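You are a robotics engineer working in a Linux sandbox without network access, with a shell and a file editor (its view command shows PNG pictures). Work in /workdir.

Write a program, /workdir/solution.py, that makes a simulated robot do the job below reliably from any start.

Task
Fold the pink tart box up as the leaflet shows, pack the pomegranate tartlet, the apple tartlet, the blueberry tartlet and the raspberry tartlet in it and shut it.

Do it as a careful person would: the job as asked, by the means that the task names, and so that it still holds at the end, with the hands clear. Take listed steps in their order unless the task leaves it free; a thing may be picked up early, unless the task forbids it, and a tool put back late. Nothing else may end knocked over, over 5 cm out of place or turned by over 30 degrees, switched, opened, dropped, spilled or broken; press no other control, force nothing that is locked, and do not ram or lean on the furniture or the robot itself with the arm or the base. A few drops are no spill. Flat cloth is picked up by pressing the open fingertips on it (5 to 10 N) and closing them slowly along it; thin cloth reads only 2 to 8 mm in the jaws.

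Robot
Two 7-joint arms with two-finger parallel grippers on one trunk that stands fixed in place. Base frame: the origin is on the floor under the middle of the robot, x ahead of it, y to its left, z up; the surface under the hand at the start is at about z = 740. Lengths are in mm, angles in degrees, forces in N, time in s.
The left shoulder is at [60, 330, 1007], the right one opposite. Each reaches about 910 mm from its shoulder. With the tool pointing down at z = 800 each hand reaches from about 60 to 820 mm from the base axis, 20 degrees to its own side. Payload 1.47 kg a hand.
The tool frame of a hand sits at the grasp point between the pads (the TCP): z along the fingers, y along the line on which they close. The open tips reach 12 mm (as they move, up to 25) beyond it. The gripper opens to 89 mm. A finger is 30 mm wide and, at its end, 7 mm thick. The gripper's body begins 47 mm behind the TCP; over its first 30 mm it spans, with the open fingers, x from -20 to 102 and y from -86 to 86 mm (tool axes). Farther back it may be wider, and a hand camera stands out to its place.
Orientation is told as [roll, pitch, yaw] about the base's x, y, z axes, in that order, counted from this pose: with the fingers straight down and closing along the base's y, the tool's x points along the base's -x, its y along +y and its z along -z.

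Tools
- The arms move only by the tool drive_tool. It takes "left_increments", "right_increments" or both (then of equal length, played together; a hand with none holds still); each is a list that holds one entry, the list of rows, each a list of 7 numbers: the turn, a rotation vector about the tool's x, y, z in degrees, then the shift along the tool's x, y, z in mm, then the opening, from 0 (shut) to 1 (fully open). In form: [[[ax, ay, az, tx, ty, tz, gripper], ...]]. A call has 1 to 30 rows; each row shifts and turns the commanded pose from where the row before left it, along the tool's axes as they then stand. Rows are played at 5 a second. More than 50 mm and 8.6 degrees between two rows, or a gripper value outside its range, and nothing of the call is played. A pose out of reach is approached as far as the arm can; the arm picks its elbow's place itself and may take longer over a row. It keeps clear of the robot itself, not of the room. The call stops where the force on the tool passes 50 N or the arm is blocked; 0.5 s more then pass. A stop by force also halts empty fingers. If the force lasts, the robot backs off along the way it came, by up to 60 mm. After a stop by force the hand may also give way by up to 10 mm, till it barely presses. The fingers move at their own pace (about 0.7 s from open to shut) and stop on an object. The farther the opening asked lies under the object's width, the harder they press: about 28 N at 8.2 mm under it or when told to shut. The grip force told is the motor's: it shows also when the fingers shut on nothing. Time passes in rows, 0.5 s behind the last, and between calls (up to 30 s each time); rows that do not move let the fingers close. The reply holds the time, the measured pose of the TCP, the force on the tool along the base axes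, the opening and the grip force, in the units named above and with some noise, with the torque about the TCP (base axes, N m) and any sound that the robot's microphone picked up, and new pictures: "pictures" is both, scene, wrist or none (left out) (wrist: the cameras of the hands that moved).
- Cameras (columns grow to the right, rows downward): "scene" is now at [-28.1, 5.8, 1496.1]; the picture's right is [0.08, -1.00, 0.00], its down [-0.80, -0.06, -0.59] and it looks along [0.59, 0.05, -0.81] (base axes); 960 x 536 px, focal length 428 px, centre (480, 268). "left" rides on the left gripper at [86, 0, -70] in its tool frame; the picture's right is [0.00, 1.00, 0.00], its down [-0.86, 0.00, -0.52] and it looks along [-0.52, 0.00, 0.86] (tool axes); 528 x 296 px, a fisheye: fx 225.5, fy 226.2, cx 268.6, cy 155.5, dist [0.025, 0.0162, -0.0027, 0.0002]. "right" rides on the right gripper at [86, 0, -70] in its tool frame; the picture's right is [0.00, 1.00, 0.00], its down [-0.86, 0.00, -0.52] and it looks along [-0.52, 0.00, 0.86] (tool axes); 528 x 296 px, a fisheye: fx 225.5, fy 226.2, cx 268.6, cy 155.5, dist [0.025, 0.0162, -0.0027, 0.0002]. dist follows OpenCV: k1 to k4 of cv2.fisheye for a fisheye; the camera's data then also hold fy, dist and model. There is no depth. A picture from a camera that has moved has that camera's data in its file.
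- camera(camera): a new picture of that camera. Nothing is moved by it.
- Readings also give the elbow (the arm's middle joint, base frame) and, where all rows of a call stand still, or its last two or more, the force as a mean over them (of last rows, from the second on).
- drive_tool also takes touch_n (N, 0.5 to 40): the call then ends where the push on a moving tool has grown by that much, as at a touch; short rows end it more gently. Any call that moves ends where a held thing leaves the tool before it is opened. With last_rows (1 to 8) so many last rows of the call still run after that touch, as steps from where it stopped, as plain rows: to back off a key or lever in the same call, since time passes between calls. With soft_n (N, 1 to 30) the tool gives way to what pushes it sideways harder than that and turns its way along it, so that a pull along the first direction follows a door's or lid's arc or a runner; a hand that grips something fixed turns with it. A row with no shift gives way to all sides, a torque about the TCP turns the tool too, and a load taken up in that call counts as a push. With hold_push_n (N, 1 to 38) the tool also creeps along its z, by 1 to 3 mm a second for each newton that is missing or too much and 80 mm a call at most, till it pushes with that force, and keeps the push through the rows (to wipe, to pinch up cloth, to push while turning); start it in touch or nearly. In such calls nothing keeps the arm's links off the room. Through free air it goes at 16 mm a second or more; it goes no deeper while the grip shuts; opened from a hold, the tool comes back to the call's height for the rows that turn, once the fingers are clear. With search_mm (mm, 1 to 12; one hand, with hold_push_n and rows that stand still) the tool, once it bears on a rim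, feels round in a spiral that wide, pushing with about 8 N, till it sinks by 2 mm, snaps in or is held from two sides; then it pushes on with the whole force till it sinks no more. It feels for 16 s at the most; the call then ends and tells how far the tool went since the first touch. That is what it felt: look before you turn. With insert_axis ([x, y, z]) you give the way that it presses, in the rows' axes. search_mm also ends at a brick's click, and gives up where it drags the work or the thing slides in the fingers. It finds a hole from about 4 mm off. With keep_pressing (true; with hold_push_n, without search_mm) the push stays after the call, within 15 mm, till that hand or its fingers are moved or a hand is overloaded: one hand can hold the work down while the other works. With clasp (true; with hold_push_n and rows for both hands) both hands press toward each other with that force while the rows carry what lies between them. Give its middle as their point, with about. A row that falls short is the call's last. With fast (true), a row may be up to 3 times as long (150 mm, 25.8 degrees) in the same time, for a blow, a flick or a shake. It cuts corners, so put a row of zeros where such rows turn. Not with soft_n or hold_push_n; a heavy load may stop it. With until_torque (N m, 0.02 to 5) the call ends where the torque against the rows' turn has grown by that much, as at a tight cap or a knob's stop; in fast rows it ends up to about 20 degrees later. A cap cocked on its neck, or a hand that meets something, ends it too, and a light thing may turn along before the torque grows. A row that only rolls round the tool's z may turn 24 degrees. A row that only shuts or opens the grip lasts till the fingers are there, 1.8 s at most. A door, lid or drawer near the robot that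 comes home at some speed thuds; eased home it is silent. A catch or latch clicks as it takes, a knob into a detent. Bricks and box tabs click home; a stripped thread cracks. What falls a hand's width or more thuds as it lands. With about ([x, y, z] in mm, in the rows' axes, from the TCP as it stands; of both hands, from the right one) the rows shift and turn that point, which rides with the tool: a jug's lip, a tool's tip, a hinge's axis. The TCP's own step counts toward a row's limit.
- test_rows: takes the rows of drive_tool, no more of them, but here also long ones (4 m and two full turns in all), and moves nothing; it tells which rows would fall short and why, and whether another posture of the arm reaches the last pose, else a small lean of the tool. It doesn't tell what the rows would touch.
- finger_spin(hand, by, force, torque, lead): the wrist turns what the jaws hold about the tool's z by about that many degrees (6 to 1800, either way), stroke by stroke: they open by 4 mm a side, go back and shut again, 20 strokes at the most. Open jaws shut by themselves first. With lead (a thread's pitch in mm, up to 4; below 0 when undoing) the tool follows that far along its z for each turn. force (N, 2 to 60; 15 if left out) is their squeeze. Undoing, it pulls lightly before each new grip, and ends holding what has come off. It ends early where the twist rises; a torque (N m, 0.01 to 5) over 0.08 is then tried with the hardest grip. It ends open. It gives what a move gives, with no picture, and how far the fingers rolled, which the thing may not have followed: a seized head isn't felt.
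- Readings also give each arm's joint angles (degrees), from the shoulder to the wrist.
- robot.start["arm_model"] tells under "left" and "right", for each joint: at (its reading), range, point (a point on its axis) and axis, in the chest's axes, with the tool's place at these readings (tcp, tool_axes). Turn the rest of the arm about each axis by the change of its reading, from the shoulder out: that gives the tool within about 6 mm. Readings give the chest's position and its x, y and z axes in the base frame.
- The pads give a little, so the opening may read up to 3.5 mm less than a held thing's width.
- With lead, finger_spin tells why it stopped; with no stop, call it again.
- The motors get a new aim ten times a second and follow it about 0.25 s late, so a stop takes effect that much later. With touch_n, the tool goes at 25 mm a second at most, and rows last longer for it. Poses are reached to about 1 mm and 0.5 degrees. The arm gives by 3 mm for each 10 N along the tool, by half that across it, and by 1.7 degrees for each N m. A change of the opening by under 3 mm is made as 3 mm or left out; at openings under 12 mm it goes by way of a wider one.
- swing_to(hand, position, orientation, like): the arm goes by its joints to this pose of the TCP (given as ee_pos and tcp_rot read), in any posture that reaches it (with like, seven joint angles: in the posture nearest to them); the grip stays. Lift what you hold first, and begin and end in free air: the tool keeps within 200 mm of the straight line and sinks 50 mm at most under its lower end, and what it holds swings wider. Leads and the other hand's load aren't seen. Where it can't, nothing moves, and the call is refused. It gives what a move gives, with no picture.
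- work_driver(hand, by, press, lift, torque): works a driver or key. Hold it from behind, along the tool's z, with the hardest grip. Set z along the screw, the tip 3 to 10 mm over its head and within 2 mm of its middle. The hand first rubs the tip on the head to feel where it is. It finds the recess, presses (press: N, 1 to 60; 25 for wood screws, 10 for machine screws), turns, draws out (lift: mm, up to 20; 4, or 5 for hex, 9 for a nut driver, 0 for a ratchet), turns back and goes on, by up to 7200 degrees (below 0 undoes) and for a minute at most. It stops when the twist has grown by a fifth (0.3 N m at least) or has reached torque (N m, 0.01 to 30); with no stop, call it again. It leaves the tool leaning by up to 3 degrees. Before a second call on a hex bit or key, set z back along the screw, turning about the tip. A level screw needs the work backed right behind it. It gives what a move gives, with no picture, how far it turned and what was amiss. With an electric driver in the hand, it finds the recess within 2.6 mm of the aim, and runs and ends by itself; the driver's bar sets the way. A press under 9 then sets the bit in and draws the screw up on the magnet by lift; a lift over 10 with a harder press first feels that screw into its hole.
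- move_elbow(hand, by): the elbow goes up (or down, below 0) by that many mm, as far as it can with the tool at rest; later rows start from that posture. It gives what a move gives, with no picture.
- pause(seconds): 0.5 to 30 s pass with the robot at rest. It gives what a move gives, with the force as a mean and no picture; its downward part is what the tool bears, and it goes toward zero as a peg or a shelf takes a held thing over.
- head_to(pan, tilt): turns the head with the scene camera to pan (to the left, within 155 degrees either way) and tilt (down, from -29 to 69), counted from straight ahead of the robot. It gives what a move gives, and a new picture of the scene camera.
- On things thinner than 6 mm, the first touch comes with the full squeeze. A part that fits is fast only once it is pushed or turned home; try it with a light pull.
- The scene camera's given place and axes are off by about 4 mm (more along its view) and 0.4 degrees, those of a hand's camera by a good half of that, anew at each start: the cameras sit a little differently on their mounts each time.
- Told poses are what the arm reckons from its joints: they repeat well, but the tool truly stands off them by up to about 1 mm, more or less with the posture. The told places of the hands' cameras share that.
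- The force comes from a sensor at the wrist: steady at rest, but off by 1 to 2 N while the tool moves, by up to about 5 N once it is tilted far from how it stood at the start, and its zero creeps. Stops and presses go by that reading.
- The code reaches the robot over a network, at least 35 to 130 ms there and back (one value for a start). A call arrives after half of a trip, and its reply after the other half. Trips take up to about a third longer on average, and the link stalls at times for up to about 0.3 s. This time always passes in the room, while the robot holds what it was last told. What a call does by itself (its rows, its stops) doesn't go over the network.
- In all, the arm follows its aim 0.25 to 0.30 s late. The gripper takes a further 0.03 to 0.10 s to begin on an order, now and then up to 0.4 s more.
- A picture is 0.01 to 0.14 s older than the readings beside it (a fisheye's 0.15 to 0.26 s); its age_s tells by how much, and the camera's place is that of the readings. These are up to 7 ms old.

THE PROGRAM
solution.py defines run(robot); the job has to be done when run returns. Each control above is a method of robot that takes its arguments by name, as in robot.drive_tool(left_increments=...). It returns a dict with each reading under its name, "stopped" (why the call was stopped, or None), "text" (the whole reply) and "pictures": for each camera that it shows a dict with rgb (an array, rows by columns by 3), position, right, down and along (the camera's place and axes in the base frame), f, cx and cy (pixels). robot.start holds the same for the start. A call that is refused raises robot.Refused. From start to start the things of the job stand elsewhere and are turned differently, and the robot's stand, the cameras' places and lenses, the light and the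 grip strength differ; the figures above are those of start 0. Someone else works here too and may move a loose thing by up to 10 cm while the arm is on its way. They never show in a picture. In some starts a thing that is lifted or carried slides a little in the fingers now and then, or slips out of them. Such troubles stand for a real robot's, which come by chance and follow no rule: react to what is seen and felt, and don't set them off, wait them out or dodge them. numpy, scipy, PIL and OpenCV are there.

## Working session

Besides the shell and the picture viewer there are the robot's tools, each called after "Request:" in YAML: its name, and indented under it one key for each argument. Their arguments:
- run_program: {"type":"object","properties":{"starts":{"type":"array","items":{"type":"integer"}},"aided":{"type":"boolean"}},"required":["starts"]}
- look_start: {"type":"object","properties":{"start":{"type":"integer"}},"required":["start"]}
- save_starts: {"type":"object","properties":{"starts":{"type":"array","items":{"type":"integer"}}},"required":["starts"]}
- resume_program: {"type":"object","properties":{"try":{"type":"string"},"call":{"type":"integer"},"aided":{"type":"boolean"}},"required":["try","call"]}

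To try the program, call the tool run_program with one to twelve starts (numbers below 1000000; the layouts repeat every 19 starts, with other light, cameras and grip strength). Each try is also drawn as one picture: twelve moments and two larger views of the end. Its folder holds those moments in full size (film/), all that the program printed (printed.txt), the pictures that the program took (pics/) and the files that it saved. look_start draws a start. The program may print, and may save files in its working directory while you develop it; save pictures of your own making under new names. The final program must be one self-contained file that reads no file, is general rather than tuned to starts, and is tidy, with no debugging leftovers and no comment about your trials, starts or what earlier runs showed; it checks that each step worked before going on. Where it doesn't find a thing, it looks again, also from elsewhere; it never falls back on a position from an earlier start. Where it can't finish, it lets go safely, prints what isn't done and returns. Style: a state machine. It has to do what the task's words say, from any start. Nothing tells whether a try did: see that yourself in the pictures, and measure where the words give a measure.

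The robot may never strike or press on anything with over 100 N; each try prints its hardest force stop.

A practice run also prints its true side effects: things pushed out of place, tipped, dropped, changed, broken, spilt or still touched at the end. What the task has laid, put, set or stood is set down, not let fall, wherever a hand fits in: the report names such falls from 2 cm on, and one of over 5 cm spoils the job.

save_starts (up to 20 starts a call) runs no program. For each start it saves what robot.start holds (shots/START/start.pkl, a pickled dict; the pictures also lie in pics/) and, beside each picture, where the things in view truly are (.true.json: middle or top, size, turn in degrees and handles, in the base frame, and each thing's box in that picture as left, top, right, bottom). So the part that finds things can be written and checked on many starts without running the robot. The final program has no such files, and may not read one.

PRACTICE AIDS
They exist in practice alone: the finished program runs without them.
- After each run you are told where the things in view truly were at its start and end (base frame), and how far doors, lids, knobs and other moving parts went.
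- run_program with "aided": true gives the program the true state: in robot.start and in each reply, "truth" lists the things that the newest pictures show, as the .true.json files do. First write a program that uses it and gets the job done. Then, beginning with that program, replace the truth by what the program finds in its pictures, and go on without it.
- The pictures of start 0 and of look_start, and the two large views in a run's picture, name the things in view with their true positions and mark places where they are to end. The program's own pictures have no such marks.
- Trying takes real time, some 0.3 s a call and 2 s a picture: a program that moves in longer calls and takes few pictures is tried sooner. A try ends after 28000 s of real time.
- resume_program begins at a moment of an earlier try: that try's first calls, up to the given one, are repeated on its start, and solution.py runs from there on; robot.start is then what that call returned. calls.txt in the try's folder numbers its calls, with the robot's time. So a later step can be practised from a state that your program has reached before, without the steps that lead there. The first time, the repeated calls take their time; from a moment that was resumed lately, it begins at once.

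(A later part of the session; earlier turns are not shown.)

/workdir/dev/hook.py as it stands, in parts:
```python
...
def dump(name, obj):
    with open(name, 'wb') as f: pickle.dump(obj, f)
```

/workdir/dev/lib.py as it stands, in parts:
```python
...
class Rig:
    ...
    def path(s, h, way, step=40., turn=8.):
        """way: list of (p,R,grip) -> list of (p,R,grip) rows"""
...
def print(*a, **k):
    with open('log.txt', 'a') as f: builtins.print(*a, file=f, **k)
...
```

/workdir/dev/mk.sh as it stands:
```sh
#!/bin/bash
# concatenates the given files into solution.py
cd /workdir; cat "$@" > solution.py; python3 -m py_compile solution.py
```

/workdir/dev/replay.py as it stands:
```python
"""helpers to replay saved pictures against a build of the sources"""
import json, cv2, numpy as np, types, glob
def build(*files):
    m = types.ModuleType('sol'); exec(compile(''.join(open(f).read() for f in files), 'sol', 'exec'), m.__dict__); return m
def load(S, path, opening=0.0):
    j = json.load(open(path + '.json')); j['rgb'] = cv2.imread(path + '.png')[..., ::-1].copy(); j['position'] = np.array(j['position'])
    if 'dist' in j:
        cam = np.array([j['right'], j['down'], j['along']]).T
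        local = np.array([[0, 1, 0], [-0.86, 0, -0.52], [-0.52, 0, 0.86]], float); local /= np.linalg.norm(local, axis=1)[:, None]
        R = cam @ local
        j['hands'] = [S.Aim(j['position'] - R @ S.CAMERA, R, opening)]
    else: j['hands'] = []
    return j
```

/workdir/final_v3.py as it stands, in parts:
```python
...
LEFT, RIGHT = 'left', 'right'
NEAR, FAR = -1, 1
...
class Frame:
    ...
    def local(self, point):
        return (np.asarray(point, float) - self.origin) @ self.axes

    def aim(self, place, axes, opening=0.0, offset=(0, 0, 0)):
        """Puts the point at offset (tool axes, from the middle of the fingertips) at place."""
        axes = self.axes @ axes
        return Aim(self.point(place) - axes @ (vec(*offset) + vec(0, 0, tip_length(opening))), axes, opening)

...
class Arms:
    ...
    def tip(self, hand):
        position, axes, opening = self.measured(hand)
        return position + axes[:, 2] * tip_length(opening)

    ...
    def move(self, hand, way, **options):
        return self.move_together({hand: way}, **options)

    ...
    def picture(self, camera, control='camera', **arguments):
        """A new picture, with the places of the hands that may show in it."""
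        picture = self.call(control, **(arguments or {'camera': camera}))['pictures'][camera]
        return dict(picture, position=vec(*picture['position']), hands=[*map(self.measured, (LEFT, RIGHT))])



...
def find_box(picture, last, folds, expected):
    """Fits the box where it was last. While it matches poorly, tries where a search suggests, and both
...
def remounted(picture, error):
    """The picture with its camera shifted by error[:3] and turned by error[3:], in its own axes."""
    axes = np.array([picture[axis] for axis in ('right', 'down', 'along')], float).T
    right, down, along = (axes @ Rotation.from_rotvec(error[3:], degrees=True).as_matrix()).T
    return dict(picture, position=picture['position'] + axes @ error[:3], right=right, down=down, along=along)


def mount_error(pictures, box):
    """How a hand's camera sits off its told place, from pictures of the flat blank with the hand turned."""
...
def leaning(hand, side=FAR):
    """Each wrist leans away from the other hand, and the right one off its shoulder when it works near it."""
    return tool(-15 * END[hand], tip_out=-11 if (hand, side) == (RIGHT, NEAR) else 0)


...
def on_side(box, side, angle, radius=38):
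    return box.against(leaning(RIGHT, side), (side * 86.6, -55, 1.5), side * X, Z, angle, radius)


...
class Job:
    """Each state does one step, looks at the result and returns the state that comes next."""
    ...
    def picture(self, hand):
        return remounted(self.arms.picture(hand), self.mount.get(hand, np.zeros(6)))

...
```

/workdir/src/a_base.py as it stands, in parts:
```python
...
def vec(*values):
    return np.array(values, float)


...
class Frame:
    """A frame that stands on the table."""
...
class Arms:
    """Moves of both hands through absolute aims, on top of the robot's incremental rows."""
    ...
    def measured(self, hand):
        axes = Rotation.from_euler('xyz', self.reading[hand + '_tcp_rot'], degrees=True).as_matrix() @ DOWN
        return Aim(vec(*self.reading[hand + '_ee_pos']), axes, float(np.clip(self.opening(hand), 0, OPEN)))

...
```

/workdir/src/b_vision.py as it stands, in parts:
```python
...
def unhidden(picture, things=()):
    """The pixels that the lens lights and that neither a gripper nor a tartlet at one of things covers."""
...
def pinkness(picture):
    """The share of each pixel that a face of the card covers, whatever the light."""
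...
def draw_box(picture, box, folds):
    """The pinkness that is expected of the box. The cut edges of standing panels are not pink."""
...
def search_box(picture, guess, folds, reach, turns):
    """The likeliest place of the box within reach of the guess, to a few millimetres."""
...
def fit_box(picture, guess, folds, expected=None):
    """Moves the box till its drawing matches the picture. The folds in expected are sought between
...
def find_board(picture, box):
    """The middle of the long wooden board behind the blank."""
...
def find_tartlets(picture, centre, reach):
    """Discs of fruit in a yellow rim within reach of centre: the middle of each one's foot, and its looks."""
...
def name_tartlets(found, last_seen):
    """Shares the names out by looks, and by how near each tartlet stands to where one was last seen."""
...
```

View /tmp/pk242b.png

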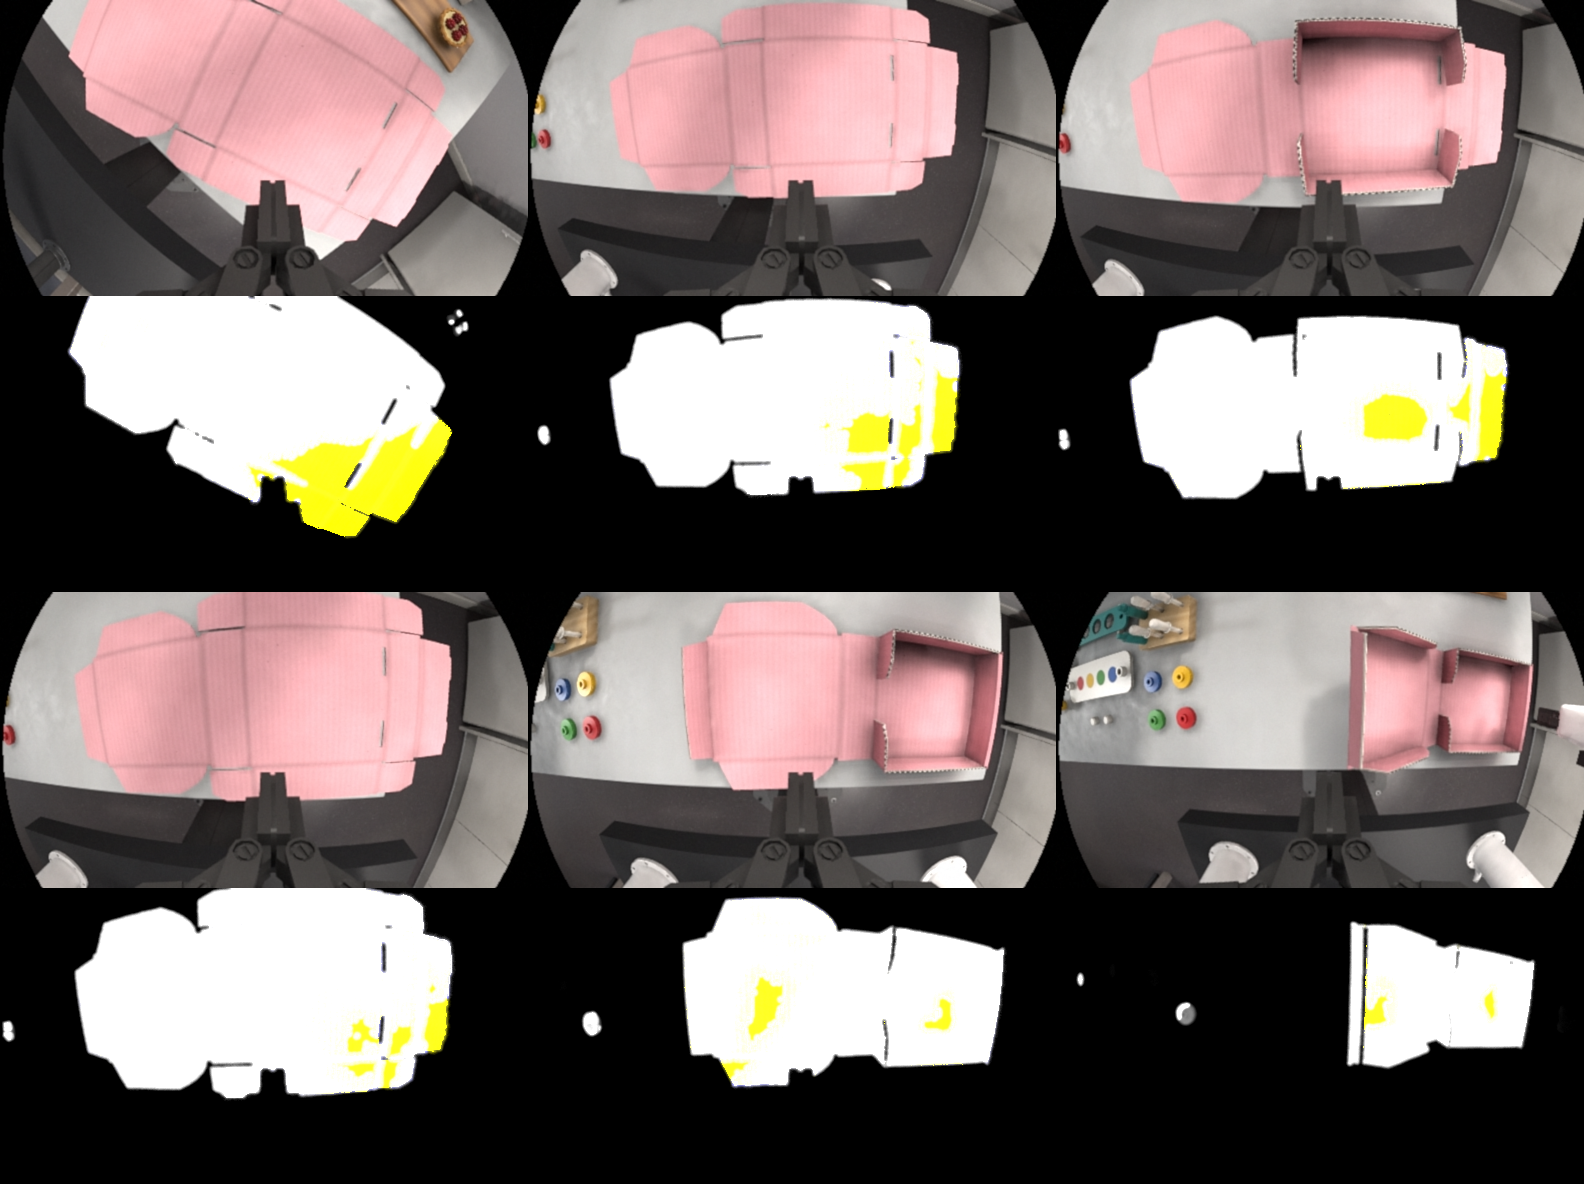

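```bash
cd /workdir && ls shots | sort -n | tr '\n' ' '; cat dev/aid.py dev/hook.py | head -120
```

```text
0 1 2 3 4 5 6 7 8 9 10 11 12 13 14 15 16 17 18 
# ---- aided stand-ins: the truth overrides estimates that are far off; every look is dumped
LOOKS = []
OVERRIDE = False
def _state_logger(name):
    f = getattr(Job, name)
    def g(self):
        self.arms.job = self
        print(f'== {name} t{self.arms.reading["clock"]:.0f} #{CALLS[0]}')
        if hasattr(self.arms.robot, 'tag'): self.arms.robot.tag = name
        with open('states.pkl', 'ab') as sf: pickle.dump((name, CALLS[0], {k: ((*v.origin[:2], v.yaw) if k == 'box' and v else v) for k, v in vars(self).items() if k != 'arms'}, {h: tuple(a) for h, a in self.arms.aim.items()}, self.arms.clicks, self.arms.gripping), sf)
        if name == STOP_AT: raise SystemExit
        return f(self)
    g.__name__ = name; setattr(Job, name, g)
STOP_AT = None
for _n in ('survey calibrate find_row place_blank start_sides set_sides fold_front_ears fold_back_ears square_sides bend_front roll_front lock_front '
           'raise_back lay_lid fold_flap fold_wings open_lid seat_tabs pack shut_lid check_lid finish recover').split(): _state_logger(_n)
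def _save(**k):
    LOOKS.append(k)
    with open('looks.pkl', 'ab') as f: pickle.dump(k, f)
def _fresh(name): return name in TRUTH and TRUTH[name]['at'] == CALLS[0]
_measure = Job.measure
_find_box = find_box
LAST = [None]
def find_box(*a):
    LAST[0] = _find_box(*a); return LAST[0]
def _aided_measure(self, picture, expected, carried=()):
    before = (self.box.origin[0], self.box.origin[1], self.box.yaw), dict(self.folds)
    tf = {v: TRUTH['pink tart box ' + k]['now'] for k, v in SHORT.items() if _fresh('pink tart box ' + k)}
    b = TRUTH.get('pink tart box') if _fresh('pink tart box') else None
    ok = cv2.imencode('.png', picture['rgb'])[1]
    _save(kind='box', call=CALLS[0], picture=dict(picture, rgb=ok, hands=[tuple(h) for h in picture['hands']]), before=before, expected=expected, things=[*self.tartlets.values(), *carried], folds=tf, box=b)
    try: _measure(self, picture, expected, carried)
    except Mishap as e:
        print('   MEASURE FAILED', e, LAST[0] and LAST[0].mismatch)
        if not (OVERRIDE and b): raise
    s = f'   box {self.box.origin[:2]} {self.box.yaw:.1f} m{LAST[0].mismatch * 100 if LAST[0] else 0:.0f}'
    if b:
        e = self.box.origin[:2] - b['centre'][:2]; ey = self.box.yaw - b['yaw']; s += f' err {e} {ey:.1f} tilt {b["tilt"]}'
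        if OVERRIDE and (np.abs(e).max() > 4 or abs(ey) > 1.5) and len(self.mount) == 2: self.box = Frame(*b['centre'][:2], b['yaw']); s += ' OVERRIDE'
    for k in self.folds:
        t = tf.get(k)
        if k in expected or (t is not None and abs(t - self.folds[k]) > 6): s += f' {abbr(k)}={self.folds[k]:.0f}' + (f'/{t:.0f}' if t is not None else '')
        if OVERRIDE and k in expected and t is not None and abs(t - self.folds[k]) > 4: self.folds[k] = t; s += '!'
    print(s)
Job.measure = _aided_measure
_note_tartlets = Job.note_tartlets
_name_tartlets = name_tartlets
def name_tartlets(found, last_seen):
    named_ = _name_tartlets(found, last_seen); T = {n: TRUTH[n + ' tartlet'] for n in TARTLETS if _fresh(n + ' tartlet')}
    print('   tartlets', len(found), *[f"{n[0]}{p - (0, 0, TABLE)}" + (f"e{(p - T[n]['centre'])[:2]}" if n in T else '') for n, p in named_.items()], 'missing', [n[0] for n in T if n not in named_])
    return named_
def _nt(self, picture, centre, reach, expected=None):
    T = {n: TRUTH[n + ' tartlet'] for n in TARTLETS if _fresh(n + ' tartlet')}
    _save(kind='tartlets', call=CALLS[0], picture=dict(picture, rgb=cv2.imencode('.png', picture['rgb'])[1], hands=[tuple(h) for h in picture['hands']]), centre=centre, reach=reach, truth=T, last={**self.tartlets, **(expected or {})})
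    _note_tartlets(self, picture, centre, reach, expected)
Job.note_tartlets = _nt
_mount_error = mount_error
def mount_error(pictures, box):
    _save(kind='mount', pictures=[dict(p, rgb=cv2.imencode('.png', p['rgb'])[1], hands=[tuple(h) for h in p['hands']]) for p in pictures], before=(*box.origin[:2], box.yaw), box=TRUTH.get('pink tart box'))
    e = _mount_error(pictures, box); print('   mount', np.round(e, 2).tolist()); return e
_find_table = find_table
def find_table(picture, corner, reach):
    c = _find_table(picture, corner, reach); print('   corner', c); return c
_run = run
def run(robot):
    try: _run(robot)
    except SystemExit: pass
    print('END', {abbr(k): v for k, v in true_folds().items()})


# ======================= development hooks (not part of the final program)
import builtins, pickle, time
np.set_printoptions(precision=1, suppress=True, linewidth=220)
def print(*a, **k):
    with open('log.txt', 'a') as f: builtins.print(*a, file=f, **k)
TRUTH = {}
CALLS = [0]
def _note(rep):
    t = rep.get('truth')
    if t:
        for x in (t['things'] if isinstance(t, dict) else t): TRUTH[x['name']] = dict(x, at=CALLS[0])
_STD = ('clock', 'left_', 'right_', 'chest', 'head', 'left joints', 'right joints', 'stops so')
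_call = Arms.call
def _logged(self, control, **arguments):
    if not CALLS[0]: _note(self.robot.start)
    CALLS[0] += 1
    rep = _call(self, control, **arguments); _note(rep)
    hands = [h for h in (LEFT, RIGHT) if h + '_increments' in arguments or arguments.get('hand') == h]
    extra = [l[:170] for l in rep.get('text', '').split('\n') if control != 'camera' and l.strip() and not l.startswith(_STD)]
    B = getattr(getattr(self, 'job', None), 'box', None) or Frame(0, 0)
    s = ''
    rep_, rep = rep, self.reading
    for h in hands:
        m = self.measured(h)
        s += f" {h[0].upper()} {B.local(m.position + m.axes[:, 2] * tip_length(m.opening))} F{vec(*rep[h + '_ft_force']) @ B.axes} o{rep[h + '_opening']}/{rep[h + '_finger_force']}"
        s += f" e{rep[h + '_elbow'][2]:.0f}"
        if extra or control in ('swing_to', 'move_elbow'): s += f" j{np.round(rep[h + '_joint angles']).astype(int).tolist()}" + (f" by{arguments['by']:.0f}" if 'by' in arguments else '')
    if control != 'camera': print(f"  #{CALLS[0]} t{rep['clock']:.0f} {control[:5]}{s}", *extra)
    return rep_
Arms.call = _logged
SHORT = {'left lid wing': 'near wing', 'right lid wing': 'far wing', 'lid': 'lid', 'lid flap': 'flap', 'back wall': 'back', 'front wall': 'front', 'wall top': 'top', 'inner wall': 'inner',
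         'left side': 'near side', 'right side': 'far side', 'left back ear': 'near back ear', 'right back ear': 'far back ear', 'left front ear': 'near front ear', 'right front ear': 'far front ear'}
def true_folds(): return {v: TRUTH['pink tart box ' + k]['now'] for k, v in SHORT.items() if 'pink tart box ' + k in TRUTH}
def abbr(n): return ''.join(w[0] for w in n.split()).upper() if ' ' in n else n
def dump(name, obj):
    with open(name, 'wb') as f: pickle.dump(obj, f)
```

Request:
save_starts:
  starts: [5000,5001,5002,5003,5004,5005,5006,5007,5008,5009,5010,5011,5012,5013,5014,5015,5016,5017,5018,5019]

```text
shots/5000: start.pkl, pics/000_scene.true.json, pics/000_right.true.json, pics/000_left.true.json
shots/5001: start.pkl, pics/000_scene.true.json, pics/000_right.true.json, pics/000_left.true.json
shots/5002: start.pkl, pics/000_scene.true.json, pics/000_right.true.json, pics/000_left.true.json
shots/5003: start.pkl, pics/000_scene.true.json, pics/000_right.true.json, pics/000_left.true.json
shots/5004: start.pkl, pics/000_scene.true.json, pics/000_right.true.json, pics/000_left.true.json
shots/5005: start.pkl, pics/000_scene.true.json, pics/000_right.true.json, pics/000_left.true.json
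shots/5006: start.pkl, pics/000_scene.true.json, pics/000_right.true.json, pics/000_left.true.json
shots/5007: start.pkl, pics/000_scene.true.json, pics/000_right.true.json, pics/000_left.true.json
shots/5008: start.pkl, pics/000_scene.true.json, pics/000_right.true.json, pics/000_left.true.json
shots/5009: start.pkl, pics/000_scene.true.json, pics/000_right.true.json, pics/000_left.true.json
shots/5010: start.pkl, pics/000_scene.true.json, pics/000_right.true.json, pics/000_left.true.json
shots/5011: start.pkl, pics/000_scene.true.json, pics/000_right.true.json, pics/000_left.true.json
shots/5012: start.pkl, pics/000_scene.true.json, pics/000_right.true.json, pics/000_left.true.json
shots/5013: start.pkl, pics/000_scene.true.json, pics/000_right.true.json, pics/000_left.true.json
shots/5014: start.pkl, pics/000_scene.true.json, pics/000_right.true.json, pics/000_left.true.json
shots/5015: start.pkl, pics/000_scene.true.json, pics/000_right.true.json, pics/000_left.true.json
shots/5016: start.pkl, pics/000_scene.true.json, pics/000_right.true.json, pics/000_left.true.json
shots/5017: start.pkl, pics/000_scene.true.json, pics/000_right.true.json, pics/000_left.true.json
shots/5018: start.pkl, pics/000_scene.true.json, pics/000_right.true.json, pics/000_left.true.json
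shots/5019: start.pkl, pics/000_scene.true.json, pics/000_right.true.json, pics/000_left.true.json
```

Request:
save_starts:
  starts: [5020,5021,5022,5023,5024,5025,5026,5027,5028,5029,5030,5031,5032,5033,5034,5035,5036,5037,5038,5039]

```text
shots/5020: start.pkl, pics/000_scene.true.json, pics/000_right.true.json, pics/000_left.true.json
shots/5021: start.pkl, pics/000_scene.true.json, pics/000_right.true.json, pics/000_left.true.json
shots/5022: start.pkl, pics/000_scene.true.json, pics/000_right.true.json, pics/000_left.true.json
shots/5023: start.pkl, pics/000_scene.true.json, pics/000_right.true.json, pics/000_left.true.json
shots/5024: start.pkl, pics/000_scene.true.json, pics/000_right.true.json, pics/000_left.true.json
shots/5025: start.pkl, pics/000_scene.true.json, pics/000_right.true.json, pics/000_left.true.json
shots/5026: start.pkl, pics/000_scene.true.json, pics/000_right.true.json, pics/000_left.true.json
shots/5027: start.pkl, pics/000_scene.true.json, pics/000_right.true.json, pics/000_left.true.json
shots/5028: start.pkl, pics/000_scene.true.json, pics/000_right.true.json, pics/000_left.true.json
shots/5029: start.pkl, pics/000_scene.true.json, pics/000_right.true.json, pics/000_left.true.json
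shots/5030: start.pkl, pics/000_scene.true.json, pics/000_right.true.json, pics/000_left.true.json
shots/5031: start.pkl, pics/000_scene.true.json, pics/000_right.true.json, pics/000_left.true.json
shots/5032: start.pkl, pics/000_scene.true.json, pics/000_right.true.json, pics/000_left.true.json
shots/5033: start.pkl, pics/000_scene.true.json, pics/000_right.true.json, pics/000_left.true.json
shots/5034: start.pkl, pics/000_scene.true.json, pics/000_right.true.json, pics/000_left.true.json
shots/5035: start.pkl, pics/000_scene.true.json, pics/000_right.true.json, pics/000_left.true.json
shots/5036: start.pkl, pics/000_scene.true.json, pics/000_right.true.json, pics/000_left.true.json
shots/5037: start.pkl, pics/000_scene.true.json, pics/000_right.true.json, pics/000_left.true.json
shots/5038: start.pkl, pics/000_scene.true.json, pics/000_right.true.json, pics/000_left.true.json
shots/5039: start.pkl, pics/000_scene.true.json, pics/000_right.true.json, pics/000_left.true.json
```

Request:
save_starts:
  starts: [5040,5041,5042,5043,5044,5045,5046,5047,5048,5049,5050,5051,5052,5053,5054,5055,5056,5057,5058,5059]

```text
shots/5040: start.pkl, pics/000_scene.true.json, pics/000_right.true.json, pics/000_left.true.json
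shots/5041: start.pkl, pics/000_scene.true.json, pics/000_right.true.json, pics/000_left.true.json
shots/5042: start.pkl, pics/000_scene.true.json, pics/000_right.true.json, pics/000_left.true.json
shots/5043: start.pkl, pics/000_scene.true.json, pics/000_right.true.json, pics/000_left.true.json
shots/5044: start.pkl, pics/000_scene.true.json, pics/000_right.true.json, pics/000_left.true.json
shots/5045: start.pkl, pics/000_scene.true.json, pics/000_right.true.json, pics/000_left.true.json
shots/5046: start.pkl, pics/000_scene.true.json, pics/000_right.true.json, pics/000_left.true.json
shots/5047: start.pkl, pics/000_scene.true.json, pics/000_right.true.json, pics/000_left.true.json
shots/5048: start.pkl, pics/000_scene.true.json, pics/000_right.true.json, pics/000_left.true.json
shots/5049: start.pkl, pics/000_scene.true.json, pics/000_right.true.json, pics/000_left.true.json
shots/5050: start.pkl, pics/000_scene.true.json, pics/000_right.true.json, pics/000_left.true.json
shots/5051: start.pkl, pics/000_scene.true.json, pics/000_right.true.json, pics/000_left.true.json
shots/5052: start.pkl, pics/000_scene.true.json, pics/000_right.true.json, pics/000_left.true.json
shots/5053: start.pkl, pics/000_scene.true.json, pics/000_right.true.json, pics/000_left.true.json
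shots/5054: start.pkl, pics/000_scene.true.json, pics/000_right.true.json, pics/000_left.true.json
shots/5055: start.pkl, pics/000_scene.true.json, pics/000_right.true.json, pics/000_left.true.json
shots/5056: start.pkl, pics/000_scene.true.json, pics/000_right.true.json, pics/000_left.true.json
shots/5057: start.pkl, pics/000_scene.true.json, pics/000_right.true.json, pics/000_left.true.json
shots/5058: start.pkl, pics/000_scene.true.json, pics/000_right.true.json, pics/000_left.true.json
shots/5059: start.pkl, pics/000_scene.true.json, pics/000_right.true.json, pics/000_left.true.json
```

Request:
save_starts:
  starts: [5060,5061,5062,5063,5064,5065,5066,5067,5068,5069,5070,5071,5072,5073,5074,5075,5076,5077,5078,5079]

```text
shots/5060: start.pkl, pics/000_scene.true.json, pics/000_right.true.json, pics/000_left.true.json
shots/5061: start.pkl, pics/000_scene.true.json, pics/000_right.true.json, pics/000_left.true.json
shots/5062: start.pkl, pics/000_scene.true.json, pics/000_right.true.json, pics/000_left.true.json
shots/5063: start.pkl, pics/000_scene.true.json, pics/000_right.true.json, pics/000_left.true.json
shots/5064: start.pkl, pics/000_scene.true.json, pics/000_right.true.json, pics/000_left.true.json
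shots/5065: start.pkl, pics/000_scene.true.json, pics/000_right.true.json, pics/000_left.true.json
shots/5066: start.pkl, pics/000_scene.true.json, pics/000_right.true.json, pics/000_left.true.json
shots/5067: start.pkl, pics/000_scene.true.json, pics/000_right.true.json, pics/000_left.true.json
shots/5068: start.pkl, pics/000_scene.true.json, pics/000_right.true.json, pics/000_left.true.json
shots/5069: start.pkl, pics/000_scene.true.json, pics/000_right.true.json, pics/000_left.true.json
shots/5070: start.pkl, pics/000_scene.true.json, pics/000_right.true.json, pics/000_left.true.json
shots/5071: start.pkl, pics/000_scene.true.json, pics/000_right.true.json, pics/000_left.true.json
shots/5072: start.pkl, pics/000_scene.true.json, pics/000_right.true.json, pics/000_left.true.json
shots/5073: start.pkl, pics/000_scene.true.json, pics/000_right.true.json, pics/000_left.true.json
shots/5074: start.pkl, pics/000_scene.true.json, pics/000_right.true.json, pics/000_left.true.json
shots/5075: start.pkl, pics/000_scene.true.json, pics/000_right.true.json, pics/000_left.true.json
shots/5076: start.pkl, pics/000_scene.true.json, pics/000_right.true.json, pics/000_left.true.json
shots/5077: start.pkl, pics/000_scene.true.json, pics/000_right.true.json, pics/000_left.true.json
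shots/5078: start.pkl, pics/000_scene.true.json, pics/000_right.true.json, pics/000_left.true.json
shots/5079: start.pkl, pics/000_scene.true.json, pics/000_right.true.json, pics/000_left.true.json
```

Request:
save_starts:
  starts: [5080,5081,5082,5083,5084,5085,5086,5087,5088,5089,5090,5091,5092,5093,5094,5095,5096,5097,5098,5099]

```text
shots/5080: start.pkl, pics/000_scene.true.json, pics/000_right.true.json, pics/000_left.true.json
shots/5081: start.pkl, pics/000_scene.true.json, pics/000_right.true.json, pics/000_left.true.json
shots/5082: start.pkl, pics/000_scene.true.json, pics/000_right.true.json, pics/000_left.true.json
shots/5083: start.pkl, pics/000_scene.true.json, pics/000_right.true.json, pics/000_left.true.json
shots/5084: start.pkl, pics/000_scene.true.json, pics/000_right.true.json, pics/000_left.true.json
shots/5085: start.pkl, pics/000_scene.true.json, pics/000_right.true.json, pics/000_left.true.json
shots/5086: start.pkl, pics/000_scene.true.json, pics/000_right.true.json, pics/000_left.true.json
shots/5087: start.pkl, pics/000_scene.true.json, pics/000_right.true.json, pics/000_left.true.json
shots/5088: start.pkl, pics/000_scene.true.json, pics/000_right.true.json, pics/000_left.true.json
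shots/5089: start.pkl, pics/000_scene.true.json, pics/000_right.true.json, pics/000_left.true.json
shots/5090: start.pkl, pics/000_scene.true.json, pics/000_right.true.json, pics/000_left.true.json
shots/5091: start.pkl, pics/000_scene.true.json, pics/000_right.true.json, pics/000_left.true.json
shots/5092: start.pkl, pics/000_scene.true.json, pics/000_right.true.json, pics/000_left.true.json
shots/5093: start.pkl, pics/000_scene.true.json, pics/000_right.true.json, pics/000_left.true.json
shots/5094: start.pkl, pics/000_scene.true.json, pics/000_right.true.json, pics/000_left.true.json
shots/5095: start.pkl, pics/000_scene.true.json, pics/000_right.true.json, pics/000_left.true.json
shots/5096: start.pkl, pics/000_scene.true.json, pics/000_right.true.json, pics/000_left.true.json
shots/5097: start.pkl, pics/000_scene.true.json, pics/000_right.true.json, pics/000_left.true.json
shots/5098: start.pkl, pics/000_scene.true.json, pics/000_right.true.json, pics/000_left.true.json
shots/5099: start.pkl, pics/000_scene.true.json, pics/000_right.true.json, pics/000_left.true.json
```

```bash
cd /workdir; cat dev/res.py; sed -n 303,380p src/b_vision.py
```

```text
"""usage: res.py RUN CALL STATE -> prints code that restores the job as it was at the last state before CALL and goes on at STATE"""
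import pickle, sys
S=[]
with open(f'/workdir/runs/{sys.argv[1]}/states.pkl','rb') as f:
    while True:
        try: S.append(pickle.load(f))
        except EOFError: break
s=[s for s in S if s[1]<=int(sys.argv[2])][-1]
print(f'''
_S = pickle.loads({pickle.dumps(s)!r})
def _resume(self):
    vars(self).update(_S[2]); self.box = Frame(*_S[2]['box']); self.arms.clicks = _S[4]; self.arms.job = self; self.tries.clear()
    {sys.argv[4] if len(sys.argv) > 4 else ''}
    return self.{sys.argv[3]}
_resume.__name__ = 'survey'; Job.survey = _resume
''')

# In logs: red over green and green over blue, in the middle and in the band of fruit round it;
# the band's light over the rim's; the spread of red over green in the fruit.
TARTLETS = {'pomegranate': (0.73, -0.05, 0.61, 0.05, -0.37, 0.13), 'apple': (0.41, 0.2, 0.36, 0.25, 0.04, 0.11),
            'blueberry': (0.04, -0.08, 0.03, -0.13, -0.4, 0.04), 'raspberry': (0.53, 0.27, 0.72, 0.19, -0.38, 0.3)}


def find_tartlets(picture, centre, reach):
    """Discs of fruit in a yellow rim within reach of centre: the middle of each one's foot, and its looks."""
    size, level = 24, 28
    view = TopView(picture, Frame(*centre[:2]), (-reach - 40,) * 2, (reach + 40,) * 2, 1.5, height=level)
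    red, green, blue = cv2.split(np.log(view.rgb))
    across, along = np.mgrid[-size:size + 1, -size:size + 1] * view.pitch
    radius, direction = np.hypot(across, along), np.arctan2(across, along)
    disc, middle, band, rim, ground = ((low <= radius) & (radius < high)
                                       for low, high in ((0, 17.5), (0, 8), (8, 16), (20, 25), (30, 36)))

    def mean(image, part):
        return cv2.filter2D(image, -1, np.float32(part / part.sum()))

    fruit = np.clip(red - 2 * green + blue, -0.3, 0.6)
    arcs = [mean(green - blue, rim & (np.cos(direction - a) > 0.7)) for a in np.arange(8) * np.pi / 4]
    score = (mean(fruit, disc) - mean(fruit, rim)) * (np.sort(arcs, axis=0)[1] > 0.2)
    score, found = score[size:-size, size:-size].copy(), []
    while score.max() > 0.11:
        column, row = cv2.minMaxLoc(score)[3]
        cv2.circle(score, (column, row), 28, 0, -1)
        patch = np.s_[row:row + 2 * size + 1, column:column + 2 * size + 1]
        rgb = cv2.GaussianBlur(view.rgb[patch], (0, 0), 1)
        warm, yellow = cv2.split(np.log(rgb[..., :2] / rgb[..., 1:]))
        light = np.log(rgb.sum(axis=2))
        looks = vec(*[image[part].mean() for part in (middle, band) for image in (warm, yellow)],
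                    light[band].mean() - light[rim].mean(), warm[disc].std())
        floor = 8 if yellow[ground].mean() > 0.14 else 0  # on the wooden board or not
        ray = view.place(row + size, column + size) - picture['position']
        top = picture['position'] + ray * (1 + (floor + 21 - level) / ray[2])
        if view.seen[patch][rim].mean() > 0.99:
            found.append((vec(top[0], top[1], TABLE + floor), looks))
    return found


def name_tartlets(found, last_seen):
    """Shares the names out by looks, and by how near each tartlet stands to where one was last seen."""
    def doubt(name, place, looks):
        moved = np.linalg.norm((place - last_seen[name])[:2]) if name in last_seen else 50
        return np.linalg.norm(looks - TARTLETS[name]) * np.interp(moved, (15, 25, 120, 150), (0.3, 1, 1, 10))

    names, limit = list(TARTLETS), 0.7
    doubts = np.array([[min(doubt(name, *tartlet), limit) for tartlet in found] for name in names])
    return {names[n]: found[k][0] for n, k in zip(*linear_sum_assignment(doubts)) if doubts[n, k] < limit}
```

```bash
cd /workdir && cat > /tmp/sv.py <<'E'
import sys, pickle; sys.path.insert(0,'/workdir/dev')
from replay import *
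import lib
cv2.setNumThreads(1)
B=build(*sorted(glob.glob('/workdir/src/*.py')))
flat=dict.fromkeys(B.PANELS,0.0); out=[]
class R: pass
for s in range(5000+int(sys.argv[1]),5100,2):
    st=pickle.load(open(f'/workdir/shots/{s}/start.pkl','rb')); r=R(); r.start=st; arms=B.Arms(r); T={}
    for c in ('scene','left','right'):
        for t in json.load(open(f'/workdir/shots/{s}/pics/000_{c}.true.json'))['things']: T[t['name']]=t
    tb=T['pink tart box']; row={'s':s}
    for c in ('scene','left','right'):
        p=st['pictures'][c]; p=dict(p,position=B.vec(*p['position']),hands=[arms.measured(h) for h in ('left','right')])
        if c=='scene':
            box,_,mm=B.fit_box(p,B.search_box(p,B.Frame(450,0),flat,350,50),flat); board=B.find_board(p,box)
            row['board']=None if board is None else round(float(board[0]-T['apple tartlet']['centre'][0])) if 'apple tartlet' in T else 'na'
        else: box,_,mm=B.fit_box(p,B.Frame(*tb['centre'][:2],tb['yaw']),flat)
        core=(B.draw_box(p,B.Frame(*tb['centre'][:2],tb['yaw']),flat)*B.unhidden(p))>0.99
        col=np.median(p['rgb'][core],axis=0) if core.sum()>500 else np.zeros(3)
        row[c]=(round(float(mm),3),round(float(np.linalg.norm(box.origin[:2]-tb['centre'][:2])),1),col.astype(int).tolist())
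    out.append(row); pickle.dump(out,open(f'/tmp/sv{sys.argv[1]}.pkl','wb'))
E
(OMP_NUM_THREADS=1 timeout 560 python3 /tmp/sv.py 0 & OMP_NUM_THREADS=1 timeout 560 python3 /tmp/sv.py 1; wait); python3 - <<'E'
import pickle, numpy as np
R=sorted(pickle.load(open('/tmp/sv0.pkl','rb'))+pickle.load(open('/tmp/sv1.pkl','rb')),key=lambda r:r['s']); print(len(R))
for c in ('scene','left','right'):
    v=[r for r in R if r[c][0]<1]
    print(c,len(v),'mismatch',np.percentile([r[c][0] for r in v],(50,90,100)),'err',np.percentile([r[c][1] for r in v],(50,90,100)),'red',np.percentile([r[c][2][0] for r in v],(0,10,50,90,100)))
    print('  ',[(r['s'],r[c]) for r in sorted(v,key=lambda r:-r[c][0])[:6]])
print([(r['s'],r['board']) for r in R if r['board'] is None or (r['board']!='na' and abs(r['board'])>25)])
E
```

```text
100
scene 100 mismatch [0.01  0.015 0.019] err [ 5.4   9.52 18.2 ] red [115.  134.  156.  209.2 253. ]
   [(5048, (0.019, 11.3, [175, 136, 151])), (5038, (0.018, 1.9, [148, 103, 110])), (5073, (0.018, 9.5, [216, 151, 148])), (5006, (0.017, 12.6, [152, 106, 113])), (5023, (0.017, 4.2, [127, 92, 100])), (5031, (0.017, 1.4, [164, 118, 128]))]
left 100 mismatch [0.007 0.012 0.018] err [2.5 5.5 8.8] red [110.  137.  168.5 216.2 253. ]
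   [(5023, (0.018, 2.4, [136, 99, 111])), (5032, (0.017, 7.1, [164, 116, 117])), (5099, (0.017, 1.8, [133, 93, 95])), (5004, (0.016, 6.0, [126, 89, 92])), (5080, (0.015, 3.2, [110, 80, 85])), (5013, (0.013, 2.5, [152, 103, 108]))]
right 100 mismatch [0.01   0.0151 0.023 ] err [3.2  5.73 7.5 ] red [109.  135.4 169.  208.5 252. ]
   [(5084, (0.023, 3.5, [232, 163, 171])), (5061, (0.022, 3.6, [159, 117, 125])), (5004, (0.017, 0.5, [173, 129, 135])), (5036, (0.017, 3.0, [151, 110, 118])), (5054, (0.017, 3.1, [168, 118, 126])), (5023, (0.016, 6.3, [123, 88, 96]))]
[]
```

```bash
cd /workdir && cat > /tmp/st.py <<'E'
import sys, pickle; sys.path.insert(0,'/workdir/dev')
from replay import *
cv2.setNumThreads(1)
B=build(*sorted(glob.glob('/workdir/src/*.py')))
R=sorted(pickle.load(open('/tmp/sv0.pkl','rb'))+pickle.load(open('/tmp/sv1.pkl','rb')),key=lambda r:r['s'])
for c in ('left','right'):
    print(c,'bright',[(r['s'],r['s']%19,r[c][2]) for r in sorted(R,key=lambda r:-r[c][2][0])[:5]]); print(c,'dark',[(r['s'],r['s']%19,r[c][2]) for r in sorted(R,key=lambda r:r[c][2][0])[:3]])
    print(c,'least pink',[(r['s'],r['s']%19,r[c][2]) for r in sorted(R,key=lambda r:r[c][2][0]/r[c][2][1])[:3]])
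# synthetic overexposure on the pictures taken while packing
rng=np.random.default_rng(1); stats={}
for d in sorted(glob.glob('/workdir/runs/054_*')):
    fs=sorted(glob.glob(d+'/pics/*[tT].png')); last=[f for f in fs if f.endswith('right.png')][-1]
    p=load(B,last[:-4]); centre=p['position']*(1,1,0)+(-20,100,740)
    ref=B.name_tartlets(B.find_tartlets(p,centre,130),{})
    core=B.pinkness(p)*B.unhidden(p)>0.95; top=np.percentile(p['rgb'][...,0][core],90); line=[d[-3:],len(ref),round(top)]
    for level in (270,300,330):
        q=dict(p,rgb=np.uint8(np.clip(p['rgb']*(level/top),0,255))); n=B.name_tartlets(B.find_tartlets(q,centre,130),{})
        line.append(sum(k in n and np.linalg.norm(n[k]-ref[k])<5 for k in ref))
    board=next(f for f in fs if abs(json.load(open(f[:-4]+'.json'))['position'][2]-1080)<3 and json.load(open(f[:-4]+'.json'))['position'][0]>540 and '000_' not in f)
    p=load(B,board[:-4]); centre=p['position']*(1,1,0)+(0,0,740); ref=B.name_tartlets(B.find_tartlets(p,centre,200),{})
    core=B.pinkness(p)*B.unhidden(p)>0.95; top=np.percentile(p['rgb'][...,0][core],90); line+=['| board',len(ref),round(top)]
    for level in (270,300,330):
        q=dict(p,rgb=np.uint8(np.clip(p['rgb']*(level/top),0,255))); n=B.name_tartlets(B.find_tartlets(q,centre,200),{})
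        line.append(sum(k in n and np.linalg.norm(n[k]-ref[k])<5 for k in ref))
    print(*line)
E
timeout 560 python3 /tmp/st.py
```

```text
left bright [(5073, 0, [253, 184, 187]), (5051, 16, [242, 178, 180]), (5050, 15, [234, 168, 162]), (5008, 11, [230, 163, 161]), (5076, 3, [229, 148, 137])]
left dark [(5080, 7, [110, 80, 85]), (5066, 12, [114, 78, 82]), (5004, 7, [126, 89, 92])]
left least pink [(5001, 4, [207, 164, 179]), (5069, 15, [137, 106, 118]), (5048, 13, [203, 155, 170])]
right bright [(5098, 6, [252, 182, 189]), (5008, 11, [251, 192, 198]), (5051, 16, [250, 185, 184]), (5050, 15, [237, 168, 163]), (5084, 11, [232, 163, 171])]
right dark [(5067, 13, [109, 74, 76]), (5080, 7, [117, 82, 85]), (5066, 12, [121, 90, 97])]
right least pink [(5025, 9, [193, 154, 169]), (5014, 17, [172, 137, 157]), (5048, 13, [196, 151, 164])]
229 4 137 4 4 4 | board 4 144 4 4 4
231 4 147 4 4 4 | board 4 133 4 4 4
233 4 123 4 4 4 | board 4 132 4 4 4
235 4 139 4 4 4 | board 4 152 4 4 4
236 4 142 4 4 4 | board 4 141 4 4 4
237 4 150 4 4 4 | board 4 151 4 4 4
238 4 117 4 4 4 | board 4 181 4 4 4
239 4 223 4 4 4 | board 4 127 4 4 4
240 4 140 4 4 4 | board 4 140 4 4 4
241 4 151 4 4 4 | board 4 131 4 4 4
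242 4 190 4 4 4 | board 4 213 4 4 4
244 4 139 4 4 4 | board 4 125 4 4 4
```

```bash
cd /workdir && python3 - <<'E'
import sys; sys.path.insert(0,'/workdir/dev')
from replay import *
A=build('/workdir/final_v3.py'); flat=dict.fromkeys(A.PANELS,0.0); d='/workdir/runs/054_start240/pics/'
P=[load(A,d+f) for f in ('006_right','009_right','011_right')]
box,_,mm=A.find_box(P[-1],A.Frame(364,-140,0),flat,{}); m=A.mount_error(P,box); print(m)
folds=dict(flat); folds.update({'far side':92,'near side':43,'far front ear':-25,'far back ear':-25})
box,folds,mm=A.find_box(A.remounted(load(A,d+'087_right'),m),A.Frame(396,-290,0),folds,{'far side':90}); print(box.origin,box.yaw,mm)
open('/workdir/dev/e17.py','w').write(f'''

def run(robot):
    np.set_printoptions(precision=1, suppress=True, linewidth=200)
    job = Job(robot); arms = job.arms; box = job.box = Frame({box.origin[0]:.1f}, {box.origin[1]:.1f}, {box.yaw:.2f}); side = NEAR
    def show(tag):
        r = arms.reading
        print(tag, *[f"{{h[0]}} {{box.local(arms.tip(h))}} F{{vec(*r[h + '_ft_force'])}} M{{vec(*r[h + '_moment'])}} e{{vec(*r[h + '_elbow']).round()}}" for h in (LEFT, RIGHT)])
    show('start')
    try:
        arms.move(RIGHT, [box.aim((side * 147, -55, z), leaning(RIGHT, side)) for z in (75, 22)] + [on_side(box, side, 90, 30)], step=25); show(90)
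        for angle in (105, 120, 135, 141, 146, 151, 155, 159, 162):
            arms.move(RIGHT, [on_side(box, side, angle)] * 3, step=25); show(angle)
            if angle in (146, 159): arms.picture('scene'); arms.picture(LEFT); arms.picture(RIGHT)
    except Mishap as e: print(e); show('stop'); arms.picture('scene')
''')
E
dev/mk.sh src/*.py dev/e17.py
```

```text
[ 0.58408109  2.13569047  1.50606767 -0.25370707 -0.16586324 -0.04670514]
[ 399.45742954 -289.33943387  740.        ] 0.4877193705512989 0.11129532
```

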